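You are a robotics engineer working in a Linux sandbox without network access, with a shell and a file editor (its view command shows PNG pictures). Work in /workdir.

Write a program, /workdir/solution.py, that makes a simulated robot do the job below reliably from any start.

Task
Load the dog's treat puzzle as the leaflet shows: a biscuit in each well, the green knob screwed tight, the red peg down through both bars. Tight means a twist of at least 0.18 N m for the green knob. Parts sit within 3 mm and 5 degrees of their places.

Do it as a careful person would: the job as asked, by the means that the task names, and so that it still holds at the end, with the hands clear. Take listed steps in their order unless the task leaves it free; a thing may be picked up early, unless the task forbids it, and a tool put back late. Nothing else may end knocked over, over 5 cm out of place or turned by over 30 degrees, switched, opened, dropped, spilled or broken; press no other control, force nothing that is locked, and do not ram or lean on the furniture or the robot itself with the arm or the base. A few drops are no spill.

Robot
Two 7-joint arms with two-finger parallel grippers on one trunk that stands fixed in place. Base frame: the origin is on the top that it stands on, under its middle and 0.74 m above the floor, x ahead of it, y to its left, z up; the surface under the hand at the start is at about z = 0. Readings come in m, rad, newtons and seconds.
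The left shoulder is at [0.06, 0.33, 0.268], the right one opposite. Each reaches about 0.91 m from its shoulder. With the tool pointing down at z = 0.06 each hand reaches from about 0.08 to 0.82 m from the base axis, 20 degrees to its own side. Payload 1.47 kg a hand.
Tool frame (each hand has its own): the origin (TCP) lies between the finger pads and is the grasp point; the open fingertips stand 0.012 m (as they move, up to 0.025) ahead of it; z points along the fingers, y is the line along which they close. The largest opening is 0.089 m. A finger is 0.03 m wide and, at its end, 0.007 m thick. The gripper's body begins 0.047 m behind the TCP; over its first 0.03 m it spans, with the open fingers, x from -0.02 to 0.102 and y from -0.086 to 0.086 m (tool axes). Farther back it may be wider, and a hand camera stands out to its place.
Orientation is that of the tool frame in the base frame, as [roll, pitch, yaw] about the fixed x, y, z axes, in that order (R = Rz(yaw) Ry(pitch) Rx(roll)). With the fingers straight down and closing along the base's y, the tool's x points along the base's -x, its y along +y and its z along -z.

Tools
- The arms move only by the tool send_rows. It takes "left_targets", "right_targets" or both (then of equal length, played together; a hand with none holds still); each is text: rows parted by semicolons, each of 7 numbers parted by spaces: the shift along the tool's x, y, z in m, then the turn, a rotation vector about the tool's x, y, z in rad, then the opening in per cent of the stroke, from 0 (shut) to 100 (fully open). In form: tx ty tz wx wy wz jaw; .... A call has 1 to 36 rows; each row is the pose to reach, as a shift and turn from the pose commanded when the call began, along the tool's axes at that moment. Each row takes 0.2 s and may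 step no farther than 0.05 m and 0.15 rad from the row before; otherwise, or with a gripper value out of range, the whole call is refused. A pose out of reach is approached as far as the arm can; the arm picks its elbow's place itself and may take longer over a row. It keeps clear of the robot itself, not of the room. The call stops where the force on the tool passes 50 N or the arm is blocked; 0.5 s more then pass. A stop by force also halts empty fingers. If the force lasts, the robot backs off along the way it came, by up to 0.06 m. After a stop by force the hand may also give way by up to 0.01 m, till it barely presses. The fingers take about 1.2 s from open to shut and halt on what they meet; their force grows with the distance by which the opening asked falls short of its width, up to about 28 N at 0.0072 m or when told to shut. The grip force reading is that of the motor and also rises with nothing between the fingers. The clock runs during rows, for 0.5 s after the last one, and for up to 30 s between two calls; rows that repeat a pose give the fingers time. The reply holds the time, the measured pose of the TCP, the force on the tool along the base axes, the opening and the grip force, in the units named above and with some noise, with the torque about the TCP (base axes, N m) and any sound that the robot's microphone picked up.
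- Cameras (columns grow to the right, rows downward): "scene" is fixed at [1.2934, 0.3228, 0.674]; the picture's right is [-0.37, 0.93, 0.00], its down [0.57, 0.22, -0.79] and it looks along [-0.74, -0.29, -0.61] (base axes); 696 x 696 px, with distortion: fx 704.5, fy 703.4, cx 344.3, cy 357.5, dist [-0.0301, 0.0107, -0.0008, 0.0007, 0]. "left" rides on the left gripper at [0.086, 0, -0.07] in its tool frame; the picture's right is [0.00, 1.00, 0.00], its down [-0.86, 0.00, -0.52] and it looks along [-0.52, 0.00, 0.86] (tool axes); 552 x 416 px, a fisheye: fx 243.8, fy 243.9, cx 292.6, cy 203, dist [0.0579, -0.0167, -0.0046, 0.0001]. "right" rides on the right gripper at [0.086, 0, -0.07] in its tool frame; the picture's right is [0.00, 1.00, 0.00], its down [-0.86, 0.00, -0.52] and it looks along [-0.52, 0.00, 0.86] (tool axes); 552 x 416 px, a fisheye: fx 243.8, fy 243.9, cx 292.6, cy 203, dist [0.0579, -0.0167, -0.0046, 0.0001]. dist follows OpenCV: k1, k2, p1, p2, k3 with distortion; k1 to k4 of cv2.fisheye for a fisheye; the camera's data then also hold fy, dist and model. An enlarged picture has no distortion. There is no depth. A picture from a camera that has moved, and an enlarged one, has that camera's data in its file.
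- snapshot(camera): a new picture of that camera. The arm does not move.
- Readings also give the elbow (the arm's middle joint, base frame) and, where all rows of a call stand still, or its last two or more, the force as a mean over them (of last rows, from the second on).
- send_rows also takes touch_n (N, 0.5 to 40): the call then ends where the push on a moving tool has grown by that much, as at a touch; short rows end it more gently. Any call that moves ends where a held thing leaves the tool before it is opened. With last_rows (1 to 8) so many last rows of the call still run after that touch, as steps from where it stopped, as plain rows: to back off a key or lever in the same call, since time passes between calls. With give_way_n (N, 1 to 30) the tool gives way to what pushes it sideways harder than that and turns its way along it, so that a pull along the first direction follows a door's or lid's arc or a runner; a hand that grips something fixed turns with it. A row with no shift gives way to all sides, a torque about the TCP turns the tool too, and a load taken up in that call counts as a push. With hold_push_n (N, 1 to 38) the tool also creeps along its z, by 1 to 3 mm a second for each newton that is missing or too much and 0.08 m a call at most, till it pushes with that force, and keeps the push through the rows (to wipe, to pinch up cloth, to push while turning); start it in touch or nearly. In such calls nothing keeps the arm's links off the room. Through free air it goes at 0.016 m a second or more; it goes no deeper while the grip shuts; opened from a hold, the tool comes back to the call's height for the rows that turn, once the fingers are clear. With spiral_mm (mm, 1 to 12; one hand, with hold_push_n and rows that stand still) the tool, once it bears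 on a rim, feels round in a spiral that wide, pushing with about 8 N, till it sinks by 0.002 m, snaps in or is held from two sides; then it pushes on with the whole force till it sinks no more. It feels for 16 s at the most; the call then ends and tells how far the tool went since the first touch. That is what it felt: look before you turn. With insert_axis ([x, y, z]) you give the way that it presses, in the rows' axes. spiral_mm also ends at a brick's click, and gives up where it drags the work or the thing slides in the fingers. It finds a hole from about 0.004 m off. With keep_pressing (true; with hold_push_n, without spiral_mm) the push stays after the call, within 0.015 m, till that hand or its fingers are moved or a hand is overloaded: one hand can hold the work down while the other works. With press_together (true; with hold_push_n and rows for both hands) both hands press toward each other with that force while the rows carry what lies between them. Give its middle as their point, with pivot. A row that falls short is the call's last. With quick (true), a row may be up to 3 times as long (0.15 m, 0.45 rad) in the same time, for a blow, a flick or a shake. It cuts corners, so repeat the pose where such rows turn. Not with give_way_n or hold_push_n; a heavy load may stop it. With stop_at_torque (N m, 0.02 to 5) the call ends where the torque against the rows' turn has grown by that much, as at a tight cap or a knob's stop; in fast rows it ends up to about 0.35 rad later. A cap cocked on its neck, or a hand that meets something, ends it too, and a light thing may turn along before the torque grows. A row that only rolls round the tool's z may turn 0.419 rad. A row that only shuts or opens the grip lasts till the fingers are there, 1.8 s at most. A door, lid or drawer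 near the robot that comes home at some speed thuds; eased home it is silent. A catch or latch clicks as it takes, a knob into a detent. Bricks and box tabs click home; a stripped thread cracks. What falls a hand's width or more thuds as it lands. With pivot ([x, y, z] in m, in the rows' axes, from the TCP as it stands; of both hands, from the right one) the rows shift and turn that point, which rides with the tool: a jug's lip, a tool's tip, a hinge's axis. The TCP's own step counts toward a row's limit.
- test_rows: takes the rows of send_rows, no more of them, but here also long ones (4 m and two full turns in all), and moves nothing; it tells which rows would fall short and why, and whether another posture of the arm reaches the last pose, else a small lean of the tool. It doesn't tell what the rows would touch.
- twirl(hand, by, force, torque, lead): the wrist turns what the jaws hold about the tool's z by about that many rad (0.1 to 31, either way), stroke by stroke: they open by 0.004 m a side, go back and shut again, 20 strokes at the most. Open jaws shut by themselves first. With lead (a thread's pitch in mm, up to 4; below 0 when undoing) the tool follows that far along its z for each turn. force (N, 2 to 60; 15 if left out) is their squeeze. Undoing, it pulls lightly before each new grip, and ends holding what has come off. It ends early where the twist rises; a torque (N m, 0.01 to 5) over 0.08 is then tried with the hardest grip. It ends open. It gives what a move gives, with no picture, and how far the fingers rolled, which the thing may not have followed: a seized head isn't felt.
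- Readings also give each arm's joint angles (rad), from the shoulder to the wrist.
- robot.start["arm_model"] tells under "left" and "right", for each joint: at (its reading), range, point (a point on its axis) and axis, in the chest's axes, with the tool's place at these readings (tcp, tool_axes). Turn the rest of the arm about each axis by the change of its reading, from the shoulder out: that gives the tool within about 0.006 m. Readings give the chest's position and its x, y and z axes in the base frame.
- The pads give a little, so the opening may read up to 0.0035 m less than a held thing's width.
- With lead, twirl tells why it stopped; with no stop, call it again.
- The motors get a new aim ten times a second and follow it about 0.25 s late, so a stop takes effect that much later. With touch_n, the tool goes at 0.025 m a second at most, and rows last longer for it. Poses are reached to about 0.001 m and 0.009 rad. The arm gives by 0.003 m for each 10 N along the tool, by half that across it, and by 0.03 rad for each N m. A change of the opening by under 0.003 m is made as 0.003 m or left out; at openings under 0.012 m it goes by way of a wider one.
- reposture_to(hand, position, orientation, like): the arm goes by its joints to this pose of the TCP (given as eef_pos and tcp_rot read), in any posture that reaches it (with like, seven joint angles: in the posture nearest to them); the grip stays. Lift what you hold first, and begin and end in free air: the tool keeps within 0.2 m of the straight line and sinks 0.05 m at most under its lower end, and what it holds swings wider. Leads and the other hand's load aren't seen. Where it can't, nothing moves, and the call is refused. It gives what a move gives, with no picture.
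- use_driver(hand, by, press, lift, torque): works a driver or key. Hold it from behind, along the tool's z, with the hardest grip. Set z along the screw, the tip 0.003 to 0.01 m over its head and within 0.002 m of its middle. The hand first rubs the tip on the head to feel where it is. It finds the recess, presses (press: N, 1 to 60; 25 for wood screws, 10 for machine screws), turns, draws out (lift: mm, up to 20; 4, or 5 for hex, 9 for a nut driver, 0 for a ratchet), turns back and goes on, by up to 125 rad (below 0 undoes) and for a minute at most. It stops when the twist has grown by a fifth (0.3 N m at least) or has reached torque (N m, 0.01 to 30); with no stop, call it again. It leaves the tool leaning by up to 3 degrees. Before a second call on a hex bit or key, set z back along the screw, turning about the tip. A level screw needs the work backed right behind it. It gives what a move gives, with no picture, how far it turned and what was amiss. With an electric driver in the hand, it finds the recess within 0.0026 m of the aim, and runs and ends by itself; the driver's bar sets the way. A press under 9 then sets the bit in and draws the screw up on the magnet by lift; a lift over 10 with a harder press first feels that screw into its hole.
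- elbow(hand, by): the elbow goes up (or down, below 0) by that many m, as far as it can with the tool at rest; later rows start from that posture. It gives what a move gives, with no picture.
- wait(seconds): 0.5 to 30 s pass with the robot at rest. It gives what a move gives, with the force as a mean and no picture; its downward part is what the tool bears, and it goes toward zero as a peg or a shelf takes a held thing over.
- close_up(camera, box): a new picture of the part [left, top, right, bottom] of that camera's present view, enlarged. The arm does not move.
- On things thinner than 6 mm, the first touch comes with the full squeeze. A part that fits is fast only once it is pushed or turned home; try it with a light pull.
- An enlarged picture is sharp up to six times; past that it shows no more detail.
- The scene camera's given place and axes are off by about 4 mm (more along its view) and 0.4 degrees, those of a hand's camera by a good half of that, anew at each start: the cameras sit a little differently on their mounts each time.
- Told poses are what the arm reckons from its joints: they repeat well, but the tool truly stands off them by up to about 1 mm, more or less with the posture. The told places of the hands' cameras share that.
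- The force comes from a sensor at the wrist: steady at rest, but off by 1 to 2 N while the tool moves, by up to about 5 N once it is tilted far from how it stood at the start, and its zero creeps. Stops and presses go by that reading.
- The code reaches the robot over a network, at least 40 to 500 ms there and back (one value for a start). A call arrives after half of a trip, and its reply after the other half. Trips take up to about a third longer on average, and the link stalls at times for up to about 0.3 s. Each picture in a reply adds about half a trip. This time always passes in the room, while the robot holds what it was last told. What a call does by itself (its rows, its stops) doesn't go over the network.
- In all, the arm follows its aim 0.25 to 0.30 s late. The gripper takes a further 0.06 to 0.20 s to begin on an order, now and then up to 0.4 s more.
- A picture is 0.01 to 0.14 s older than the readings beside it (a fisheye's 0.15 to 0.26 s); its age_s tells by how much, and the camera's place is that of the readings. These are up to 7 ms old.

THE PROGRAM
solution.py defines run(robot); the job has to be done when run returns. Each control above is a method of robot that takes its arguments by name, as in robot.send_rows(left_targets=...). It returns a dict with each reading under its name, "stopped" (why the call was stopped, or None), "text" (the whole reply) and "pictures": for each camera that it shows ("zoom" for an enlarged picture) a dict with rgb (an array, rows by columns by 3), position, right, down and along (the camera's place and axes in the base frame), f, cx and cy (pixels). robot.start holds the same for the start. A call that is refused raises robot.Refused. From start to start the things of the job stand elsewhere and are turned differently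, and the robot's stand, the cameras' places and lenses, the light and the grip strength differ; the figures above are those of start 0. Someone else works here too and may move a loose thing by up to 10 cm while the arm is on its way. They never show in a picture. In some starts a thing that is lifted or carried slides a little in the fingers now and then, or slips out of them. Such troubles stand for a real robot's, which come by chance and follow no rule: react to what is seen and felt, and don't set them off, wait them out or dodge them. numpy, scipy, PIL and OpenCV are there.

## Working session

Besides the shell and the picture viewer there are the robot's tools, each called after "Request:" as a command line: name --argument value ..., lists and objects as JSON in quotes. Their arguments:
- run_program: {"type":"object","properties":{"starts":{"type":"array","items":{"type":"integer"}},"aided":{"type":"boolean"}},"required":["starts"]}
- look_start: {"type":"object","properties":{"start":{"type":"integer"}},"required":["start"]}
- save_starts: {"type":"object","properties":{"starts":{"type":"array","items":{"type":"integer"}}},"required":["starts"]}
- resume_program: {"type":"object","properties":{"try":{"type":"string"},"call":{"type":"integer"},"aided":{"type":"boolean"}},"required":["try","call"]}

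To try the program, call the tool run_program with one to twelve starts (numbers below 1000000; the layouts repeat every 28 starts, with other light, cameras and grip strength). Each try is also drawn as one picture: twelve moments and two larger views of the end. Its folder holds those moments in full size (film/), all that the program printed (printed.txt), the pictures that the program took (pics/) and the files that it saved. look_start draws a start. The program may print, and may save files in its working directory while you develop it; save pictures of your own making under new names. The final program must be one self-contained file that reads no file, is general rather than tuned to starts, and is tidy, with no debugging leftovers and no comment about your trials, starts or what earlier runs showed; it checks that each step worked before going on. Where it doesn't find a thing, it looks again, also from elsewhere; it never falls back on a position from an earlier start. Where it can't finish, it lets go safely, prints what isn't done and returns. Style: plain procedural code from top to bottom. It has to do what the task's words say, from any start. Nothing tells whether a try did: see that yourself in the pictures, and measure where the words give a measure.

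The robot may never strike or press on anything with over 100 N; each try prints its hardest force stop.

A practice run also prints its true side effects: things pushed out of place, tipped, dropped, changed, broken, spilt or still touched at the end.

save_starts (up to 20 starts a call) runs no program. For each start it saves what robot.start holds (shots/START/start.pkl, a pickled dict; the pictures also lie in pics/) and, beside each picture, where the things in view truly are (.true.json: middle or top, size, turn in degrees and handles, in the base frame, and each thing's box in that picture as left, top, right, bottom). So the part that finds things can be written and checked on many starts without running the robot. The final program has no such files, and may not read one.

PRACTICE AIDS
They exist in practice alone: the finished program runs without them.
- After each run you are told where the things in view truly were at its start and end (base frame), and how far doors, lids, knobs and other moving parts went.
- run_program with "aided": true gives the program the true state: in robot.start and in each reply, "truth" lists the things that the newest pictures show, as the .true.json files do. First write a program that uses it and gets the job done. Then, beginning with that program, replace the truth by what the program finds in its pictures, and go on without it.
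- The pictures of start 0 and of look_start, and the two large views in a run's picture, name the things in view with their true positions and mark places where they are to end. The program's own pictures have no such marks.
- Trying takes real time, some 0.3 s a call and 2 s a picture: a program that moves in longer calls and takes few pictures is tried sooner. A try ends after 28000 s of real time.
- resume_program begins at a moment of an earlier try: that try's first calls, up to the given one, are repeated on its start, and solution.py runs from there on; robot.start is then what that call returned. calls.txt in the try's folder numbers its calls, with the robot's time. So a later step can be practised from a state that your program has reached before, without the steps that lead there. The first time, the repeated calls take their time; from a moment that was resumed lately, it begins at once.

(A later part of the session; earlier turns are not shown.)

```bash
cd /workdir; cat w/a_head.py w/b_vision.py
```

```text
"""Load the dog's treat puzzle with the left arm, guided by its hand camera.

Poses are 4 x 4 matrices in the robot's base frame; lengths are in metres.
The z axis of a part points up when it is in place, and the x axis of the
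puzzle's base and of its bars points to the peg hole.
"""
from functools import lru_cache

import cv2
import numpy as np
from scipy.ndimage import gaussian_filter, gaussian_filter1d, maximum_filter
from scipy.optimize import least_squares
from scipy.spatial.transform import Rotation

# The parts. A part's origin is the middle of its top face; the peg's is the middle of its head.
BASE_SIZE = (0.24, 0.18, 0.038)
STUD_HEIGHT = 0.046
WELL_X, WELL_RADIUS, WELL_DEPTH = 0.078, 0.016, 0.015
HOLE_X, HOLE_RADIUS, PIVOT_RADIUS = 0.046, 0.00535, 0.0066
BAR_LENGTH = 0.21
WIDTH = {"blue bar": 0.046, "yellow bar": 0.046, "biscuit": 0.026, "knob": 0.034, "peg": 0.02}
HEIGHT = {"blue bar": 0.02, "yellow bar": 0.012, "biscuit": 0.013, "knob": 0.025, "peg": 0.022}
SHAFT_WIDTH, SHAFT_LENGTH = 0.0091, 0.044
THREAD_PITCH, KNOB_TORQUE = 1.25, 0.3
BARS = ("blue bar", "yellow bar")
BISCUITS = ("biscuit 1", "biscuit 2", "biscuit 3", "biscuit 4")

# The board for the small parts with the peg's holder, the longer tray for the bars, and the leaflet's sloping panel.
BOARD_WIDTH, BOARD_TOP, RIM_TOP = 0.2, 0.006, 0.009
HOLDER_PLACE, HOLDER_WIDTH = (0.05, 0.055), 0.028
TRAY_LENGTH = 0.25
LEAFLET_WIDTH, LEAFLET_LENGTH, LEAFLET_SLOPE = 0.42, 0.3, np.pi / 3

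# The robot.
SHOULDER = np.array([0.06, 0.33, 0.268])
STROKE = 0.0888
LEAST_LEAN, MOST_LEAN = -0.6, 1.0
HOVER = 0.045

# Spots of the table to look at; the far ones are out of reach for work on the base.
NEAR_SPOTS = [(0.25, 0.15), (0.27, 0.0), (0.25, -0.15), (0.56, -0.01), (0.56, 0.2)]
FAR_SPOTS = [(0.84, 0.0), (0.8, 0.2)]

# The robot's readings, aim, camera and grip; the poses of the things, as they were last seen.
state = {}
seen = {}


class Trouble(Exception):
    """A step did not go as planned."""


def kind_of(name):
    return name.rstrip(" 1234")


# ---------------------------------------------------------------- poses

def frame(position, axes=np.eye(3)):
    pose = np.eye(4)
    pose[:3, :3], pose[:3, 3] = axes, position
    return pose


def shift(x=0.0, y=0.0, z=0.0):
    return frame([x, y, z])


def turn(x=0.0, y=0.0, z=0.0):
    return frame([0, 0, 0], Rotation.from_rotvec([x, y, z]).as_matrix())


def nudge(values):
    return shift(*values[:3]) @ turn(*values[3:6])


def inverse(pose):
    return np.linalg.inv(pose)


def apply(pose, points):
    return np.asarray(points, float) @ pose[:3, :3].T + pose[:3, 3]


def heading(pose):
    return np.arctan2(pose[1, 0], pose[0, 0])


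def tilt(pose):
    return np.arccos(np.clip(abs(pose[2, 2]), 0, 1))


def wrap(angle):
    return (angle + np.pi) % (2 * np.pi) - np.pi


def apart(first, second):
    return np.linalg.norm(first[:3, 3] - second[:3, 3])


def turn_between(first, second):
    return Rotation.from_matrix(first[:3, :3].T @ second[:3, :3]).as_rotvec()


def hand_pose(position, yaw, lean=0.0):
    """Fingers down and the camera's side toward yaw; a positive lean tips the fingers that way."""
    return frame(position) @ turn(z=yaw) @ turn(x=np.pi) @ turn(y=lean)


# ---------------------------------------------------------------- shapes

def block(pose, size, rounding=0.0):
    """A box, with its edges along z rounded; full rounding makes it a cylinder."""
    return pose, np.array(size) / 2, rounding


def cylinder(pose, width, low, high):
    return block(pose @ shift(z=(low + high) / 2), [width, width, high - low], width / 2)


def distance(points, blocks):
    """Signed distance from each point to the nearest of the blocks."""
    nearest = np.full(np.shape(points)[:-1], 1.0)
    for pose, half, rounding in blocks:
        over = np.abs(apply(inverse(pose), points)) - half + [rounding, rounding, 0]
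        flat = np.linalg.norm(np.maximum(over[..., :2], 0), axis=-1) + np.minimum(over[..., :2].max(-1), 0) - rounding
        high = over[..., 2]
        nearest = np.minimum(nearest, np.hypot(np.maximum(flat, 0), np.maximum(high, 0)) + np.minimum(np.maximum(flat, high), 0))
    return nearest


def fingertip(gap):
    """How far the fingertips stand ahead of the TCP; the fingers swing on links."""
    return np.sqrt(0.055 ** 2 - (gap / 2 - 0.0089) ** 2) - 0.030


def hand_blocks(gap):
    tip, inner = fingertip(gap), gap / 2
    blocks = [block(shift(z=-0.101), [0.06, 0.104, 0.108]), block(shift(-0.043, 0, -0.1), [0.026, 0.04, 0.04]),
              block(shift(0.091, 0, -0.083), [0.036, 0.028, 0.036]), block(shift(0.056, 0, -0.11), [0.05, 0.012, 0.036]),
              cylinder(np.eye(4), 0.09, -0.3, -0.15)]
    for side in (-1, 1):
        blocks += [block(shift(0, side * (inner + 0.00375), tip - 0.02), [0.032, 0.0075, 0.04]),
                   block(shift(0, side * (inner + 0.011), tip - 0.024), [0.016, 0.007, 0.032]),
                   block(shift(0, side * (inner + 0.01), tip - 0.058), [0.028, 0.018, 0.036]),
                   block(shift(0, side * (inner + 0.027), tip - 0.067) @ turn(x=-side * 0.75), [0.014, 0.056, 0.018])]
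    return blocks


def solids(name):
    """The room that a thing takes up, as blocks about its origin."""
    kind, middle = kind_of(name), np.eye(4)
    if kind == "base":
        return [block(shift(z=-BASE_SIZE[2] / 2), BASE_SIZE), cylinder(middle, 0.01, 0, STUD_HEIGHT)]
    if kind in BARS:
        return [block(shift(z=-HEIGHT[kind] / 2), [BAR_LENGTH, WIDTH[kind], HEIGHT[kind]])]
    if kind == "peg":
        neck = -HEIGHT[kind] / 2
        return [cylinder(middle, WIDTH[kind], neck, -neck), cylinder(middle, SHAFT_WIDTH, neck - SHAFT_LENGTH, neck)]
    if kind == "board":
        rims = [block(turn(z=quarter * np.pi / 2) @ shift(BOARD_WIDTH / 2 - 0.003, 0, -RIM_TOP / 2), [0.006, BOARD_WIDTH, RIM_TOP])
                for quarter in range(4)]
        return rims + [block(shift(*HOLDER_PLACE, HOLDER_WIDTH / 2 - RIM_TOP), [HOLDER_WIDTH] * 3)]
    if kind == "leaflet":
        panel = turn(x=-LEAFLET_SLOPE) @ shift(y=-LEAFLET_LENGTH / 2)
        return [block(panel, [LEAFLET_WIDTH + 0.008, LEAFLET_LENGTH + 0.008, 0.012]),
                block(shift(0, -0.096, -0.003), [LEAFLET_WIDTH + 0.006, 0.196, 0.006])]
    return [cylinder(middle, WIDTH[kind], -HEIGHT[kind], 0)]


def placed(pose, blocks):
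    return [(pose @ place, half, rounding) for place, half, rounding in blocks]


def skin(blocks):
    """Points all over the blocks' faces."""
    points = []
    for pose, half, rounding in blocks:
        spacing = np.clip(np.sort(half)[1] / 3, 0.003, 0.012)
        grid = np.stack(np.meshgrid(*[np.linspace(-h, h, int(2 * h / spacing) + 2) for h in half]), -1).reshape(-1, 3)
        depth = distance(grid, [(np.eye(4), half, rounding)])
        points.append(apply(pose, grid[(depth < 1e-6) & (depth > (-spacing if rounding else -1e-6))]))
    return np.vstack(points)


def box_corners(size, middle=(0, 0, 0)):
    return np.array([[x, y, z] for x in (-0.5, 0.5) for y in (-0.5, 0.5) for z in (-0.5, 0.5)]) * size + middle


def ring(radius, z=0.0, x=0.0, y=0.0, radius_y=None, count=24):
    angles = np.linspace(0, 2 * np.pi, count, endpoint=False)
    return np.column_stack([x + radius * np.cos(angles), y + (radius_y or radius) * np.sin(angles), np.full(count, z)])


def resample(corners, count):
    """Evenly spaced points along a closed polygon."""
    loop = np.vstack([corners, corners[:1]])
    way = np.r_[0, np.cumsum(np.linalg.norm(np.diff(loop, axis=0), axis=1))]
    return np.column_stack([np.interp(np.linspace(0, way[-1], count, endpoint=False), way, column) for column in loop.T])


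def rectangle(length, width):
    return resample(np.array([[-1, -1, 0], [1, -1, 0], [1, 1, 0], [-1, 1, 0]]) * [length / 2, width / 2, 0], 120)


def lathe(profile):
    return np.vstack([ring(radius, z, count=48) for radius, z in profile])


def outlines(kind):
    """What the camera sees of a thing: its convex bodies as point sets, the upper first, and the closed curves on its top or bottom."""
    wells = [ring(WELL_RADIUS, x=side * WELL_X, count=36) for side in (-1, 1)]
    peg_hole = ring(HOLE_RADIUS, x=HOLE_X)
    if kind == "well":
        return [], [ring(WELL_RADIUS, count=72)]
    if kind == "base":
        paws = []
        for x in (-0.0701, 0.0701):
            paws.append(ring(0.01045, x=x, y=-0.0669, radius_y=0.0094))
            paws += [ring(0.00445, x=x + dx, y=y, radius_y=0.0056, count=12)
                     for dx, y in ((-0.0152, -0.055), (-0.00565, -0.0462), (0.00565, -0.0462), (0.0152, -0.055))]
        return [box_corners(BASE_SIZE, [0, 0, -BASE_SIZE[2] / 2])], paws + wells + [peg_hole]
    if kind in BARS:
        body = box_corners([BAR_LENGTH, WIDTH[kind], HEIGHT[kind]], [0, 0, -HEIGHT[kind] / 2])
        return [body], [rectangle(BAR_LENGTH, WIDTH[kind])[::2], ring(PIVOT_RADIUS), peg_hole] + (wells if kind == "blue bar" else [])
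    if kind in ("biscuit", "plain biscuit"):
        body = lathe([(0.0115, 0), (0.013, -0.0015), (0.013, -0.0115), (0.0115, -0.013)])
        dots = [ring(0.00105, x=x, y=y, count=10) for x, y, _ in [*ring(0.0067, count=6), (0, 0, 0)]]
        return [body], dots if kind == "biscuit" else []
    if kind == "knob":
        grip = lathe([(0.014, 0), (0.0167, -0.0042), (0.0167, -0.0172), (0.012, -0.0212)])
        collar = lathe([(0.012, -0.0212), (0.012, -0.025)])
        return [grip, collar], [ring(0.014, count=48), ring(0.012, -0.025, count=36), ring(0.004, -0.025)]
    if kind == "peg":
        head = lathe([(0.004, 0.011), (0.01, 0.0065), (0.01, -0.0098), (0.0085, -0.0113)])
        return [head, lathe([(SHAFT_WIDTH / 2, -0.012), (SHAFT_WIDTH / 2, -0.052), (0.0028, -0.055)])], []
    if kind == "board":
        holder = box_corners([HOLDER_WIDTH, HOLDER_WIDTH, HOLDER_WIDTH - BOARD_TOP], [*HOLDER_PLACE, 0.008])
        return [holder, box_corners([BOARD_WIDTH, BOARD_WIDTH, RIM_TOP], [0, 0, -RIM_TOP / 2])], []
    return [apply(turn(x=-LEAFLET_SLOPE), box_corners([LEAFLET_WIDTH, LEAFLET_LENGTH, 0.002], [0, -LEAFLET_LENGTH / 2, 0]))], []


def pattern(kind):
    """How a thing is picked out in a picture: flat curves, what fills them, the chart's cell, the curves' margin, their period."""
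    if kind == "base":
        return outlines(kind)[1][:10], "marks", 0.002, 0.003, 2 * np.pi
    if kind in BARS:
        return [rectangle(BAR_LENGTH, WIDTH[kind])], kind.split()[0], 0.002, 0.005, np.pi
    if kind == "biscuit":
        return outlines(kind)[1], "dots", 0.0005, 0.001, np.pi / 3
    if kind == "plain biscuit":
        return [ring(0.0135)], "brown", 0.001, 0.004, 0.01
    if kind == "knob":
        return [ring(0.0175)], "green", 0.001, 0.005, 0.01
    if kind == "thread hole":
        return [ring(0.004)], "hole", 0.0005, 0.0015, 0.01
    if kind == "peg":
        return [ring(0.0115)], "red", 0.001, 0.005, 0.01
    if kind == "board":
        return [rectangle(BOARD_WIDTH, BOARD_WIDTH)], "grey", 0.002, 0.006, np.pi / 2
    if kind == "tray":
        return [rectangle(TRAY_LENGTH, BOARD_WIDTH)], "grey", 0.002, 0.006, np.pi
    return [np.linspace([LEAFLET_WIDTH / 2, 0, 0], [-LEAFLET_WIDTH / 2, 0, 0], 100)], "grey", 0.003, 0.006, 2 * np.pi


# ---------------------------------------------------------------- pictures

def told_frame(picture):
    return frame(picture["position"], np.column_stack([picture["right"], picture["down"], picture["along"]]))


def project(picture, points):
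    x, y, z = np.moveaxis(apply(inverse(picture["frame"]), points), -1, 0)
    if picture.get("model") == "fisheye":
        radius = np.maximum(np.hypot(x, y), 1e-9)
        angle = np.arctan2(radius, z)
        scale = angle * np.polyval([*picture["dist"][::-1], 1], angle ** 2) / radius
    else:
        scale = 1 / np.maximum(z, 1e-3)
    return np.stack([picture["cx"] + picture["f"] * x * scale, picture["cy"] + picture["f"] * y * scale], -1)


def sample(picture, pixels):
    """The colours at a grid of pixels, and which of these lie inside the picture."""
    height, width = picture["rgb"].shape[:2]
    pixels = np.clip(pixels, -9, 9999).astype(np.float32)
    colours = cv2.remap(picture["rgb"].astype(np.float32), pixels[..., 0], pixels[..., 1], cv2.INTER_LINEAR,
                        borderMode=cv2.BORDER_REPLICATE)
    return colours, ((pixels >= 0) & (pixels <= [width - 1, height - 1])).all(-1)


def ramp(values, low, high):
    return np.clip((values - low) / (high - low), 0, 1)


def darkness(colours, size):
    """How much darker than their surroundings the spots of up to that many pixels are."""
    grey = cv2.GaussianBlur(colours[..., 0], (0, 0), 0.7) + 5
    return 1 - grey / cv2.morphologyEx(grey, cv2.MORPH_CLOSE, np.ones((int(size) | 1,) * 2, np.uint8))


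def likeness(colours, surface, cell):
    """From 0 to 1, how much each place of a picture looks like that kind of surface."""
    if surface == "marks":
        return ramp(darkness(colours, 0.04 / cell), 0.1, 0.3)
    if surface == "dots":
        return ramp(darkness(colours, 0.004 / cell), 0.03, 0.2)
    if surface == "hole":
        return ramp(darkness(colours[..., 1:], 0.012 / cell), 0.25, 0.6)
    red, green, blue = np.moveaxis(np.log(colours + 8), -1, 0)
    if surface == "brown":
        return 3 * ramp(red - green, 0.25, 0.85)
    if surface == "blue":
        return ramp(blue - red, 0.3, 0.55) * ramp(blue - green, 0.05, 0.15)
    if surface == "yellow":
        return ramp((green - blue) - 2 * (red - green), 0.15, 0.4) * ramp(red - green, -0.25, -0.1)
    if surface == "green":
        return ramp(green - np.maximum(red, blue), 0.1, 0.3)
    if surface == "red":
        return ramp((red - green) - (green - blue), 0.35, 0.7)
    return ramp(red - blue, 0.5, 0.3)


def grain(rgb):
    """The slope that a picture's colours have where there is no edge."""
    slopes = gaussian_filter(np.sqrt(rgb.astype(np.float32)), (0.7, 1, 0), order=(0, 1, 0))
    return max(np.median(np.linalg.norm(slopes, axis=2)), 0.02)


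def visible(picture, places, blocks):
    """Which of the places the picture shows, with none of the blocks in front of them."""
    eye = picture["frame"][:3, 3]
    rays = places[:, None] + (eye - places)[:, None] * (np.linspace(0.12, 0.9, 40) ** 2)[None, :, None]
    return sample(picture, project(picture, places)[None])[1][0] & (distance(rays, blocks).min(1) > 0.0005)


def match(picture, kind, plane, half):
    """Slide and turn a thing's pattern over a plane of the picture; the good places as (score, pose), best first.

    The score is the likeness just inside the pattern's curves less that just outside them.
    """
    curves, surface, cell, margin, period = pattern(kind)
    points = np.vstack(curves)
    along = np.vstack([np.roll(curve, -1, 0) - np.roll(curve, 1, 0) for curve in curves])
    outward = np.cross(along, [0, 0, margin]) / np.linalg.norm(along, axis=1)[:, None]
    radius = np.linalg.norm(points, axis=1).max() + margin
    size = int(radius / cell) + 2
    steps = np.arange(-half - radius, half + radius, cell)
    grid = np.stack([*np.meshgrid(steps, steps), np.zeros((len(steps),) * 2)], -1)
    colours, inside = sample(picture, project(picture, apply(plane, grid)))
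    chart = cv2.GaussianBlur((likeness(colours, surface, cell) * inside).astype(np.float32), (0, 0), margin / cell / 2)
    best, best_yaw = np.full(chart.shape, -1.0), np.zeros(chart.shape)
    for yaw in np.arange(-period / 2, period / 2, 1.2 * margin / radius):
        kernel = np.zeros((2 * size + 1,) * 2, np.float32)
        for side in (-1, 1):
            columns, rows, _ = np.rint(apply(turn(z=yaw), points + side * outward) / cell + size).astype(int).T
            np.add.at(kernel, (rows, columns), -side / len(points))
        score = cv2.filter2D(chart, -1, kernel, borderType=cv2.BORDER_CONSTANT)
        best_yaw[score > best] = yaw
        best = np.maximum(best, score)
    peaks = np.argwhere((best == maximum_filter(best, int(0.036 / cell))) & (best > 0.3) & (np.abs(grid).max(-1) < half))
    places = [(best[r, c], plane @ shift(steps[c], steps[r]) @ turn(z=best_yaw[r, c])) for r, c in peaks]
    places = [place for place in places if visible(picture, apply(place[1], points[::4]), picture["screens"]).mean() > 0.6]
    return sorted(places, key=lambda place: -place[0])


def find_edges(picture, kind, pose, reach):
    """The edges in the picture within reach of the thing's visible outline.

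    Gives the outline's points on the thing, their normals and the edges in pixels, and the edges' strength.
    """
    bodies, curves = outlines(kind)
    eye = picture["frame"][:3, 3]
    facing = pose[:3, 2] @ (eye - pose[:3, 3]) / apart(picture["frame"], pose)
    curves = [curve for curve in curves if (facing if curve[0, 2] > -0.01 else -facing) > 0.3]
    for body in bodies:
        hull = cv2.convexHull(project(picture, apply(pose, body)).astype(np.float32), returnPoints=False)
        curves.append(resample(body[hull[:, 0]], 72))
    points = np.vstack(curves)
    along = np.vstack([np.roll(curve, -1, 0) - np.roll(curve, 1, 0) for curve in curves])
    places = apply(pose, points)
    pixels = project(picture, places)
    tangents = project(picture, apply(pose, points + 0.01 * along)) - pixels
    normals = tangents[:, ::-1] * [1, -1] / (np.linalg.norm(tangents, axis=1)[:, None] + 1e-12)
    offsets = np.linspace(-1, 1, 33) * max(2.5, reach * picture["f"] / np.linalg.norm(places - eye, axis=1).mean())
    colours, _ = sample(picture, pixels[:, None] + offsets[None, :, None] * normals[:, None])
    step = offsets[1] - offsets[0]
    slope = np.linalg.norm(gaussian_filter1d(np.sqrt(colours), max(1.0, 1.0 / step), axis=1, order=1), axis=2) / step
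    peak = (slope[:, 1:-1] * (1 - 0.5 * np.linspace(-1, 1, 31) ** 2)).argmax(1) + 1
    before, strength, after = (slope[np.arange(len(points)), peak + k] for k in (-1, 0, 1))
    offset = offsets[peak] + step * np.clip((before - after) / np.minimum(2 * (before - 2 * strength + after), -1e-9), -1, 1)
    keep = visible(picture, places, picture["cover"])
    if len(bodies) > 1:
        upper = pixels[-144:-72].astype(np.float32)
        keep[-72:] &= [cv2.pointPolygonTest(upper, pixel, True) < -1 for pixel in pixels[-72:].tolist()]
    return points[keep], normals[keep], (pixels + offset[:, None] * normals)[keep], strength[keep] / picture["grain"]


def edge_errors(picture, pose, edges):
    """How many pixels each edge lies off its outline."""
    points, normals, pixels, _ = edges
    return ((project(picture, apply(pose, points)) - pixels) * normals).sum(1)


def pixel_size(picture, pose):
    return apart(pose, picture["frame"]) / picture["f"]


def agreement(pictures, kind, pose, slack=0.0004):
    """The share of the thing's visible outline that lies on an edge, in the picture where it is least; the knob is fluted."""
    shares, slack = [], max(slack, 0.0008) if kind == "knob" else slack
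    for picture in pictures:
        size = pixel_size(picture, pose)
        edges = find_edges(picture, kind, pose, 2.5 * max(slack, size))
        good = (np.abs(edge_errors(picture, pose, edges)) < max(slack / size, 1)) * ramp(edges[3], 2, 4)
        shares.append(good.sum() / max(len(good), 30))
    return min(shares)


def fit(pictures, kind, guess, doubt, reach=0.003, axes=None):
    """Fit a thing's outline to the edges of the pictures; doubt is the leeway along and about its own axes, or those given."""
    doubt, values = np.array(doubt) + 1e-7, np.zeros(6)
    pivot = guess if axes is None else frame(guess[:3, 3], axes[:3, :3])

    def moved(values):
        return pivot @ nudge(values * doubt) @ inverse(pivot) @ guess

    for reach in np.geomspace(reach, 0.0006, 4):
        edges = [find_edges(picture, kind, moved(values), reach) for picture in pictures]
        weights = np.concatenate([ramp(found[3], 1.5, 5) for found in edges])

        def errors(trial):
            pose = moved(trial)
            off = [edge_errors(picture, pose, found) * pixel_size(picture, pose) for picture, found in zip(pictures, edges)]
            return np.r_[np.arcsinh(np.concatenate(off) / reach * 8) * weights, trial]

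        values = least_squares(errors, values, loss="soft_l1", max_nfev=15).x
    return moved(values)


def best_fit(pictures, kind, guesses, doubt, reach=0.003, axes=None):
    """The best of the fits from the likeliest guesses, and its agreement."""
    guesses = sorted(guesses, key=lambda guess: -agreement(pictures, kind, guess, reach / 2))[:4]
    fits = [fit(pictures, kind, guess, doubt, reach, axes) for guess in guesses]
    return max(((pose, agreement(pictures, kind, pose)) for pose in fits), key=lambda found: found[1])


def contrast(picture, kind, pose, offsets):
    """For each offset of a round part, how much more like it the picture is just inside its silhouette than just outside."""
    points = apply(pose, np.vstack(outlines(kind)[0]))
    rim = resample(points[cv2.convexHull(project(picture, points).astype(np.float32), returnPoints=False)[:, 0]], 36)
    middle = rim.mean(0)
    inner, outer = (sample(picture, project(picture, middle + scale * (rim - middle) + offsets[:, None]))[0] for scale in (0.85, 1.15))
    return (likeness(inner, pattern(kind)[1], 1) - likeness(outer, pattern(kind)[1], 1)).mean(1)


def tumbled_fit(pictures, kind, middle, height):
    """The best fit of a round part that may lie any way up near that middle, and its agreement; one picture tells no depth."""
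    steps, depth = np.linspace(-0.009, 0.009, 10), len(pictures) - 1
    offsets = np.stack(np.meshgrid(steps, steps, np.unique(steps[::3] * depth / 2)), -1).reshape(-1, 3)
    guesses = []
    for tip in np.linspace(0, np.pi, 9):
        for yaw in np.linspace(0, 2 * np.pi, 1 + int(23 * np.sin(tip)), endpoint=False):
            pose = frame(middle) @ turn(z=yaw) @ turn(y=tip) @ shift(z=height / 2)
            scores = sum(contrast(picture, kind, pose, offsets) for picture in pictures)
            guesses.append((scores.max(), frame(offsets[scores.argmax()]) @ pose))
    guesses = [pose for _, pose in sorted(guesses, key=lambda guess: -guess[0])]
    doubt = [0.003, 0.003, 0.003 * depth, 0.2, 0.2, 0.2]
    fits = [best_fit(pictures, kind, group, doubt, 0.003, np.eye(4))
            for group in (guesses[:4], guesses[4:], [guess for guess in guesses if tilt(guess) > 1.5])]
    fits.append(best_fit(pictures, kind, [pose @ shift(z=-height) @ turn(x=np.pi) for pose, _ in fits], doubt, 0.003, np.eye(4)))
    return max(fits, key=lambda found: found[1])
```

```bash
cd /workdir; cat w/c_motion.py w/e_hand.py
```

```text
# ---------------------------------------------------------------- moving

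def note(reply):
    state["reading"] = reply
    return reply


def tool_pose(hand="left"):
    reading = state["reading"]
    return frame(reading[hand + "_eef_pos"], Rotation.from_euler("xyz", reading[hand + "_tcp_rot"]).as_matrix())


def bearing(pose):
    """The direction from the left shoulder; the wrist rolls nearly half a turn to either side of it."""
    return np.arctan2(pose[1, 3] - SHOULDER[1], pose[0, 3] - SHOULDER[0])


def stance(pose, hand="left"):
    """A hand's pose as position, swing away from straight down and a yaw that its wrist can roll to."""
    swing = Rotation.align_vectors([pose[:3, 2]], [[0, 0, -1]])[0].as_rotvec()
    middle = bearing(pose) if hand == "left" else np.pi
    return np.r_[pose[:3, 3], swing, middle + wrap(heading(turn(*-swing) @ pose) - middle)]


def between(start, goal, pace, hand="left"):
    """The poses on the straight way from start to goal, at most pace apart."""
    first, last = stance(start, hand), stance(goal, hand)
    count = int(max(apart(start, goal) / pace, np.linalg.norm((last - first)[3:]) / 0.12)) + 1
    return [nudge(values) @ hand_pose([0, 0, 0], values[6]) for values in np.linspace(first, last, count + 1)[1:]]


def reachable(pose):
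    """Whether the arm need neither stretch nor fold fully, the wrist's roll is in range and no such pose was missed before."""
    x, y, z = apply(inverse(pose @ shift(z=-0.247)), SHOULDER)
    missed = any(apart(pose, other) < 0.02 and np.linalg.norm(turn_between(pose, other)) < 0.1 for other in state["missed"])
    return 0.2 < np.hypot(np.hypot(x, y) - 0.076, z) < 0.638 and abs(stance(pose)[6] - bearing(pose)) < 2.6 and not missed


def obstacles(*ignored):
    blocks = [cylinder(np.eye(4), 0.11, 0, 0.9), cylinder(shift(*SHOULDER[:2]), 0.15, 0, 0.3), *state["bumps"]]
    for name, pose in seen.items():
        if name not in (*ignored, state["held"]):
            blocks += placed(pose, solids(name))
    return blocks


@lru_cache(None)
def hand_skin(opening):
    return skin(hand_blocks(opening))


def body(opening, loaded=True):
    """Points all over the hand and its load, in the tool's frame."""
    load = [skin(placed(state["grip"], solids(state["held"])))] if loaded and state["held"] else []
    return np.vstack([hand_skin(round(opening, 3)), *load])


def room(pose, opening, *ignored):
    """How near the hand and its load would come to the other things."""
    return distance(apply(pose, body(opening, state["held"] not in ignored)), obstacles(*ignored)).min()


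def roomiest(choices, least, *ignored):
    """Of choices that begin (penalty, hand pose, opening), the reachable one with the most room less its penalty."""
    best, best_score, ample = None, -1.0, 0.006
    for choice in sorted(choices, key=lambda choice: choice[0]):
        penalty, pose, opening = choice[:3]
        if ample - penalty > best_score and reachable(pose) and reachable(shift(z=HOVER) @ pose):
            free = min(room(pose, opening, *ignored), ample)
            if free > least and free - penalty > best_score:
                best, best_score = choice, free - penalty
    return best


def play(robot, start, poses, opening, hand="left", **options):
    """Send the poses as rows, in as many calls as it takes; gives why the arm stopped, if it did."""
    for first in range(0, len(poses), 24):
        part = poses[first:first + 24]
        rows = [[*apply(inverse(start), pose[:3, 3]), *turn_between(start, pose), 100 * opening / STROKE] for pose in part]
        text = ";".join(" ".join(f"{value:.5f}" for value in row) for row in rows)
        stopped = note(robot.send_rows(**{hand + "_targets": text}, **options))["stopped"]
        if stopped:
            return stopped
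        start = part[-1]
    return None


def move(robot, *corners, pace=0.04, **options):
    """Move the left hand through the corners; tells whether a touch ended the move.

    The joints have some slack, so only half of the error that is left is taken as an error of the aim.
    """
    corners = [state["aim"], *corners]
    poses = [pose for start, goal in zip(corners, corners[1:]) for pose in between(start, goal, pace)]
    stopped = play(robot, corners[0], poses, state["opening"], **options)
    state["aim"] = now = tool_pose()
    if stopped and "as was asked" not in stopped:
        raise Trouble("the arm stopped: " + stopped)
    error = np.r_[apply(inverse(now), corners[-1][:3, 3]), turn_between(now, corners[-1])]
    if not stopped and np.abs(error[:3]).max() < 0.002 and np.abs(error[3:]).max() < 0.02:
        state["aim"] = now @ nudge(error / 2)
    return bool(stopped)


def arrived(goal):
    return apart(tool_pose(), goal) < 0.003 and np.linalg.norm(turn_between(tool_pose(), goal)) < 0.03


def cross(robot, goal):
    """Go to the goal, no higher than the things on the way demand. The post is given a wide berth, as the base may be moved."""
    points, blocks = body(state["opening"]), obstacles()
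    if "base" in seen:
        blocks.append(cylinder(seen["base"], 0.16, 0, STUD_HEIGHT - 0.008))

    def free(pose):
        return distance(apply(pose, points), blocks).min()

    poses = [state["aim"], *between(state["aim"], goal, 0.013)]
    lifts, first, last = [], free(poses[0]), free(goal)
    for done, pose in enumerate(poses):
        wanted = min(0.016, first + 0.003 * done, last + 0.003 * (len(poses) - 1 - done)) - 0.001
        lifts.append(next((lift for lift in np.arange(0, 0.3, 0.01) if free(shift(z=lift) @ pose) > wanted), 0.0))
    lifts = maximum_filter(lifts, 9)
    corners = [shift(z=lift) @ pose for lift, pose in zip(lifts, poses)]
    move(robot, *corners[0 if lifts[0] else 3:-1:3], *corners[-1:] * bool(lifts[-1]), goal)


def untwist(robot):
    """In free air, bring the arm into the posture with its elbow up and outward, from which it reaches the whole table."""
    home = hand_pose([0.58, 0.27, 0.33], 0)
    cross(robot, home)
    try:
        note(robot.reposture_to(hand="left", position=home[:3, 3].tolist(), orientation=[np.pi, 0, 0],
                                like=[-0.6, 0.55, 0.8, 1.6, -0.45, 1.4, 0.3]))
    except robot.Refused:
        print("The arm keeps its posture.")
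    state["aim"] = tool_pose()


def is_twisted():
    """Whether a joint is near its end, the stretched arm's shoulder is turned round or the upright hand's wrist is bent backward."""
    joints, hand = state["reading"]["left_joint angles"], tool_pose()
    turned = joints[1] < -0.2 and abs(joints[0]) > 1.5 and np.linalg.norm(hand[:2, 3] - SHOULDER[:2]) > 0.5
    return np.abs(joints[0:5:2]).max() > 2.9 or "at its end" in state["reading"]["text"] or turned or (joints[5] < 0 and tilt(hand) < 0.2)


def travel(robot, goal):
    """Go to the goal; if the arm is twisted there, come again in a better posture, with a load only if need be."""
    for first in (True, False, False):
        cross(robot, goal)
        if first and is_twisted() and not (state["held"] and arrived(goal)):
            untwist(robot)
        elif arrived(goal):
            return
    state["missed"].append(goal)
    raise Trouble("the arm does not reach its goal")


def settle(robot, goal):
    """Bring the hand's load as near to its place at the goal as the joints allow."""
    for _ in range(4):
        move(robot, goal, goal, goal)
        if np.linalg.norm((tool_pose() @ state["grip"] - goal @ state["grip"])[:2, 3]) < 0.0004:
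            return


def lower(robot, goal, pace=0.004, force=4):
    """Go down to the goal, or until something is touched; gives how far above the goal the hand has ended."""
    move(robot, goal, pace=pace, touch_n=force)
    return tool_pose()[2, 3] - goal[2, 3]


def rise(robot, height=HOVER):
    move(robot, shift(z=height) @ state["aim"], pace=0.015)


def set_jaws(robot, opening):
    state["opening"] = opening
    move(robot, state["aim"])
    return state["reading"]["left_finger_gap"]


def park_right_arm(robot):
    start = tool_pose("right")
    corners = [start, shift(z=0.4 - start[2, 3]) @ start, hand_pose([0.2, -0.4, 0.42], np.pi), hand_pose([0.12, -0.58, 0.42], np.pi - 0.8)]
    poses = [pose for first, last in zip(corners, corners[1:]) for pose in between(first, last, 0.045, "right")]
    play(robot, start, poses, STROKE, "right")
    if apart(tool_pose("right"), corners[-1]) > 0.08:
        raise Trouble("the right arm does not get out of the way")


# ---------------------------------------------------------------- handling

def pinch(point, yaw, lean, width, edge=0.016):
    """The hand's pose in which the fingertips, closed to that width, reach down to the point, with their low corner that far from it."""
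    hand = hand_pose(np.add(point, [0, 0, edge * abs(np.sin(lean))]), yaw, lean)
    return hand @ shift(np.sign(lean) * (0.016 - edge), 0, -fingertip(width))


def grasps(name, pose, for_good):
    """Ways to take a part, as (penalty, hand pose, opening, width held).

    Those for good let it be put in its place; the others only let it be laid down somewhere better.
    """
    kind, point = kind_of(name), pose[:3, 3]
    width, ways = WIDTH[kind], []
    topward, floor = np.arctan2(pose[1, 2], pose[0, 2]), apply(pose, np.vstack(outlines(kind)[0]))[:, 2].min()
    if kind in BARS and for_good:
        outward = 0.0 if np.cos(heading(seen["base"]) - bearing(seen["base"])) > 0 else np.pi
        ways = [(0.0, pose @ pinch([0, 0, 0.002 - HEIGHT[kind]], outward, 0, width), width)]
    elif kind in BARS:
        outward = pose if np.cos(heading(pose) - bearing(pose)) > 0 else pose @ turn(z=np.pi)
        for level in (0, 0.5, 1) if abs(outward[2, 1]) > 0.08 else (0,):
            axes = outward @ turn(x=-level * np.arcsin(outward[2, 1]))
            ways += [(0.003 * lean + 0.03 * abs(back) + 0.2 * short + 0.002 * level, axes @ pinch([-back, 0, short - HEIGHT[kind]], 0, lean, width), width)
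                     for back in np.arange(-0.03, 0.086, 0.01) for lean in np.arange(0, 0.96, 0.08) for short in (0.002, HEIGHT[kind] - 0.009)]
    elif for_good and pose[2, 2] > np.cos(0.7 if kind == "peg" else 0.15):
        low = point - [0, 0, {"biscuit": 0.008, "knob": 0.016, "peg": 0.016 - HEIGHT["peg"] / 2}[kind]]
        ways = [(0.0002 * abs(yaw) + 0.015 * abs(lean), pinch(low, yaw, lean, width), width)
                for yaw in np.arange(-np.pi, np.pi, np.pi / 18) for lean in (0, 0.2, -0.2)]
    elif not for_good and (kind != "peg" or tilt(pose) < 0.7):
        x, y, z = point if kind == "peg" else apply(pose, [0, 0, -HEIGHT[kind] / 2])
        for yaw in np.arange(-np.pi, np.pi, np.pi / 18) if tilt(pose) < 0.15 else (topward, topward + np.pi):
            for lean in np.arange(LEAST_LEAN, MOST_LEAN + 0.01, 0.2):
                toward = np.arctan2(pose[:2, 2] @ [np.cos(yaw), np.sin(yaw)], pose[2, 2])
                left = min(max(LEAST_LEAN - upright, upright - MOST_LEAN, 0) for upright in lean + toward + 2 * np.pi * np.arange(-1, 2))
                edge = np.clip((z - floor - 0.005) / (abs(np.sin(lean)) + 1e-6), 0.007, 0.016)
                low = max(z - 0.003 - edge * abs(np.sin(lean)), floor + 0.002)
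                ways += [(0.0002 * abs(wrap(yaw)) + 0.002 * (abs(lean) + abs(lean + toward) * (left == 0)) + 0.01 * left + short,
                          pinch([x, y, low + short], yaw, lean, width, edge), width) for short in (0, 0.003, 0.006)]
    elif kind == "peg":
        options = [(along, 0, lean) for along in (0, -0.003, 0.003) for lean in (-0.3, -0.2, -0.4)] if for_good else \
                  [(along, side, 0) for along in (0, -0.008, 0.008, -0.03, -0.04, -0.05) for side in (0, np.pi)]
        for order, (along, side, lean) in enumerate(options):
            x, y, z = apply(pose, [0, 0, along])
            width = WIDTH["peg"] if along > -0.02 else SHAFT_WIDTH
            ways += [(0.0002 * order + 2 * short, pinch([x, y, max(z - 0.0085, floor + 0.0015) + short], topward + side, lean, width), width)
                     for short in (0, 0.0012, 0.0024, 0.0036)]
    return [(penalty + extra, hand, width + 2 * play, width) for penalty, hand, width in ways for play, extra in ((0.007, 0), (0.0035, 0.0015))]


def gripping():
    """Whether the fingers press on something between them."""
    return state["reading"]["left_gripper_force"] > 1 and state["reading"]["left_finger_gap"] > 0.003


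def check_hold():
    if not gripping() or abs(state["reading"]["left_finger_gap"] - state["width"]) > 0.0045:
        raise Trouble(f"the fingers do not hold the {kind_of(state['held'])} as they should")


def reach_round(robot, name, hand, opening):
    """Bring the open fingers round a part, unless a last look shows that it has been moved; what they meet is shunned next time."""
    planned = seen[name]
    state["opening"] = opening
    travel(robot, shift(z=HOVER) @ hand)
    if not still_there(robot, name, surroundings(name, planned, 0.012)):
        return False
    hand = seen[name] @ inverse(planned) @ hand
    move(robot, shift(z=HOVER - 0.01) @ hand)
    if lower(robot, hand) > 0.003:
        tips = apply(tool_pose(), [[0, side * (opening / 2 + 0.005), fingertip(opening)] for side in (-1, 1)])
        state["bumps"] += [cylinder(frame(tip), 0.004, -tip[2], 0) for tip in tips]
        raise Trouble(f"the fingers meet something on the way to the {kind_of(name)}")
    return True


def pick_up(robot, name, width):
    """Close the fingers on a part and lift it; a biscuit would break in the full squeeze."""
    opening = state["opening"]
    gap = set_jaws(robot, width - 0.004 if name in BISCUITS else max(width - 0.012, 0))
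    if not gripping() or abs(gap - width) > 0.0045:
        set_jaws(robot, opening)
        raise Trouble(f"the fingers miss the {kind_of(name)}")
    grip = inverse(tool_pose()) @ seen.pop(name)
    if name in BARS:
        grip = turn(z=-np.arcsin(grip[1, 0] * np.sign(grip[0, 0]))) @ grip
    state.update(held=name, width=width, bumps=[], grip=shift(y=-grip[1, 3]) @ grip)
    if name in state["mounted"]:
        state["mounted"].remove(name)
    rise(robot, 0.06)
    check_hold()


def release(robot, play=0.004):
    """Open the fingers a little and lift them clear."""
    set_jaws(robot, state["reading"]["left_finger_gap"] + 2 * play)
    if state["held"]:
        seen[state["held"]] = tool_pose() @ state["grip"]
    state["held"] = None
    rise(robot)


def resting_places(name):
    """Poses in which the held part can lie, turned upright if it can be: on its board if it is small, or on the free side of the table."""
    kind = kind_of(name)
    middles = [(x, y, 0) for y in (0.22, 0.26) for x in (0.55, 0.63, 0.47, 0.38, 0.7)]
    if kind in BARS:
        return [shift(x, y, HEIGHT[kind]) @ turn(z=yaw + end) for x, y, _ in middles
                for yaw in (-0.3, 0.0, -0.8, 0.5, -1.0, 0.7) for end in (0, np.pi)]
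    if "board" in seen:
        middles[:0] = [apply(seen["board"], [x, y, BOARD_TOP - RIM_TOP]) for x, y in ((-0.02, -0.03), (-0.04, 0.03), (0.03, -0.04))]
    x, _, z = state["grip"][:3, 2]
    lean = np.clip(np.arctan2(x, -z), LEAST_LEAN, MOST_LEAN)
    if kind == "peg" and tilt(tool_pose() @ state["grip"]) > 0.7:
        lean = np.arctan2(x, -z) - np.sign(x) * 1.45
    pose = hand_pose([0, 0, 0], 0, lean) @ state["grip"]
    points = apply(pose, np.vstack(outlines(kind)[0]))
    pose = shift(*-points.mean(0)[:2], -points[:, 2].min()) @ pose
    return [frame(middle) @ turn(z=yaw) @ pose for middle in middles for yaw in (0, -np.pi / 2, np.pi / 2, np.pi)]


def set_down(robot, hand, margin):
    """Lower the held part toward the hand's pose, slowly from the margin above it, and let go where it touches."""
    if lower(robot, shift(z=margin) @ hand, 0.005) < 0.003:
        lower(robot, shift(z=-0.003) @ hand, 0.001, 2.5)
    release(robot, 0.006)


def lay_down(robot):
    """Lay the held part where it can be taken again for good, or else anywhere that is free."""
    name, choices = state["held"], []
    margin = 0.006 if measure_held(robot) else HOVER
    for order, pose in enumerate(resting_places(name)):
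        again = name not in BARS or "base" not in seen or reachable(shift(z=HOVER) @ grasps(name, pose, True)[0][1])
        if again and distance(apply(pose, skin(solids(name))), obstacles("board")).min() > 0.03:
            choices.append((0.00002 * order, pose @ inverse(state["grip"]), state["width"] + 0.014))
    best = roomiest(choices, 0.002, name)
    if best is None:
        spots = np.array([[x, 0.24, 0] for x in (0.55, 0.63, 0.47)])
        best, margin = (0, hand_pose(spots[distance(spots, obstacles()).argmax()], 0)), 0.12
    travel(robot, shift(z=HOVER + margin) @ best[1])
    set_down(robot, best[1], margin)


def way_out(name):
    """The pose of the shut fingers on a part's top, and the shortest free way to where they fit round it.

    A part that rolls has to go mainly lengthwise.
    """
    pose, blocks = seen[name], obstacles(name)
    points, topward = apply(pose, skin(solids(name))), np.arctan2(pose[1, 2], pose[0, 2])
    top = [*(pose[:2, 3] if name == "peg" else points.mean(0)[:2]), points[:, 2].max()]
    presses = [(0.002 * abs(np.cos(yaw)) + 0.1 * abs(off) + 0.01 * abs(lean), pinch(top, topward + yaw, lean, 0, 0) @ shift(x=off), 0.0)
               for yaw in np.arange(0, 2 * np.pi, np.pi / 6) for lean, off in ((0, 0), (0, -0.009), (0, 0.009), (0.4, 0), (-0.4, 0))]
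    least, across = min(distance(points, blocks).min(), 0.002) - 0.002, 0.012 if tilt(pose) > 0.7 else 0.03
    ways = [apply(turn(z=topward), [along, side * across, 0]) for along in np.linspace(-0.14, 0.14, 15) for side in (-1, 0, 1)]
    for way in [] if name in BARS else sorted(ways, key=np.linalg.norm)[1:]:
        free = distance(points + np.linspace(0, way, 9)[:, None], blocks).min() > least
        if free and roomiest(grasps(name, shift(*way) @ pose, pose[2, 2] > 0.99), 0.002, name):
            best = roomiest([press for press in presses if room(shift(*way) @ press[1], 0.0, name) > 0.0005], 0.0005, name)
            if best:
                return best[1], way
    return None, None


def drag(robot, way):
    """From just above a part, press the shut fingertips lightly on it and draw it along the way."""
    dbg("drag", way, state["aim"])
    lower(robot, shift(z=-0.007) @ state["aim"], 0.0006, 2)
    pressed = shift(z=-0.001) @ state["aim"]
    move(robot, pressed, shift(*way) @ pressed, pace=0.003, touch_n=8)
    rise(robot)


def take(robot, name):
    """Get a part into the hand in a grip that it can be put in its place with."""
    for _ in range(6):
        locate(robot, name)
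        good = roomiest(grasps(name, seen[name], True), 0.001, name)
        way = good or roomiest(grasps(name, seen[name], False), 0.0003, name)
        dbg("take" if good else "fetch", name, way and (way[0], fmt(way[1]), way[2], room(way[1], way[2], name)))
        if way is None:
            hand, escape = way_out(name)
            if hand is None:
                break
            if reach_round(robot, name, shift(z=0.002) @ hand, 0.0):
                drag(robot, escape)
                seen[name] = shift(*escape) @ seen[name]
        elif reach_round(robot, name, *way[1:3]):
            pick_up(robot, name, way[3])
            if good:
                return
            lay_down(robot)
    seen.pop(name, None)
    state["bumps"] = []
    raise Trouble(f"the fingers cannot get at the {kind_of(name)}")


def measure_held(robot):
    """See how the part sits in the fingers, if that can be made out; it can only have slid or swung between the pads."""
    name = state["held"]
    kind = kind_of(name)
    guess = tool_pose() @ state["grip"]
    places = apply(guess, ring(0.055) * [1.6, 0.8, 0]) if kind in BARS else surroundings(name, guess, 0.008)
    picture = look(robot, name, places)
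    hand = tool_pose()
    guesses = [hand @ state["grip"]]
    for wider in (False, True):
        if wider:
            steps = np.arange(-3, 4) * (0.0012 if kind == "biscuit" else 0.003)
            guesses = [hand @ shift(x, 0, z) @ turn(y=swing) @ state["grip"] for x in steps for z in steps[2:] for swing in (0, -0.15, 0.15)]
        pose, share = best_fit([picture], kind, guesses, [0.003, 0.0005, 0.002, 0.01, 0.05, 0.01], 0.001 if kind == "biscuit" else 0.003, hand)
        dbg("held", name, share, "slid", np.round((inverse(hand) @ pose - state["grip"])[:3, 3] * 1000, 2), "swung", np.round(turn_between(np.eye(4), inverse(hand) @ pose @ inverse(state["grip"])), 3)); FITS.append((len(DEV), name, pose))
        if share > (0.45 if wider else 0.65):
            state["grip"] = inverse(hand) @ pose
            return True
    return False


def find_puzzle(robot, middle):
    """Make sure of the base's pose from where the hand is, or else find it anew."""
    if "base" not in seen or not still_there(robot, "base", apply(seen["base"], ring(0.095, x=middle))):
        locate(robot, "base")


def line_up(robot, place, lift):
    """Bring the held part over a place, given in the base's frame; gives the hand's pose that puts it there."""
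    name = state["held"]
    yaws = [0.0] if name in BARS else np.arange(0, 2 * np.pi, np.pi / 18)
    leans = (0, 0.12, 0.24) if name in BISCUITS else (0,)
    choices = []
    for yaw in yaws:
        for lean in leans:
            azimuth = bearing(seen["base"]) - heading(seen["base"])
            turned = place @ turn(lean * np.sin(azimuth), -lean * np.cos(azimuth)) @ turn(z=yaw)
            hand = seen["base"] @ turned @ inverse(state["grip"])
            liked = -1.1 if tilt(hand) > 0.7 else 0.0
            choices.append((0.001 * abs(stance(hand)[6] - liked) + 0.02 * lean, shift(z=0.012) @ hand, state["width"] + 0.008, turned))
    best = roomiest(choices, 0.001, name)
    if best is None:
        raise Trouble(f"the hand cannot bring the {kind_of(name)} to its place")
    for _ in range(4):
        goal = seen["base"] @ best[3] @ inverse(state["grip"])
        travel(robot, shift(z=lift) @ goal)
        check_hold()
        if not measure_held(robot):
            raise Trouble(f"cannot see how the {kind_of(name)} sits in the fingers")
        find_puzzle(robot, 0.0 if name in BARS else 0.4 * place[0, 3])
        goal = seen["base"] @ best[3] @ inverse(state["grip"])
        dbg("line up", name, goal, "off", apart(shift(z=lift) @ goal, tool_pose()))
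        if apart(shift(z=lift) @ goal, tool_pose()) < 0.005:
            return goal
    raise Trouble(f"the {kind_of(name)} does not line up with its place")


def feel_in(robot, goal, lift, entry, force):
    """Lower the held part from lift to entry above the goal; where it is stopped, try again a little to each side."""
    for x, y, _ in [(0, 0, 0), *ring(0.0012, count=4), *ring(0.0024, count=6)]:
        trial = shift(x, y) @ goal
        settle(robot, shift(z=lift + 0.003) @ trial)
        left = lower(robot, shift(z=entry) @ trial, 0.002, force)
        dbg("feel", x, y, left)
        if left < 0.0015:
            return trial
        if not measure_held(robot):
            break
    raise Trouble(f"the {state['held']} does not go into its place")
```

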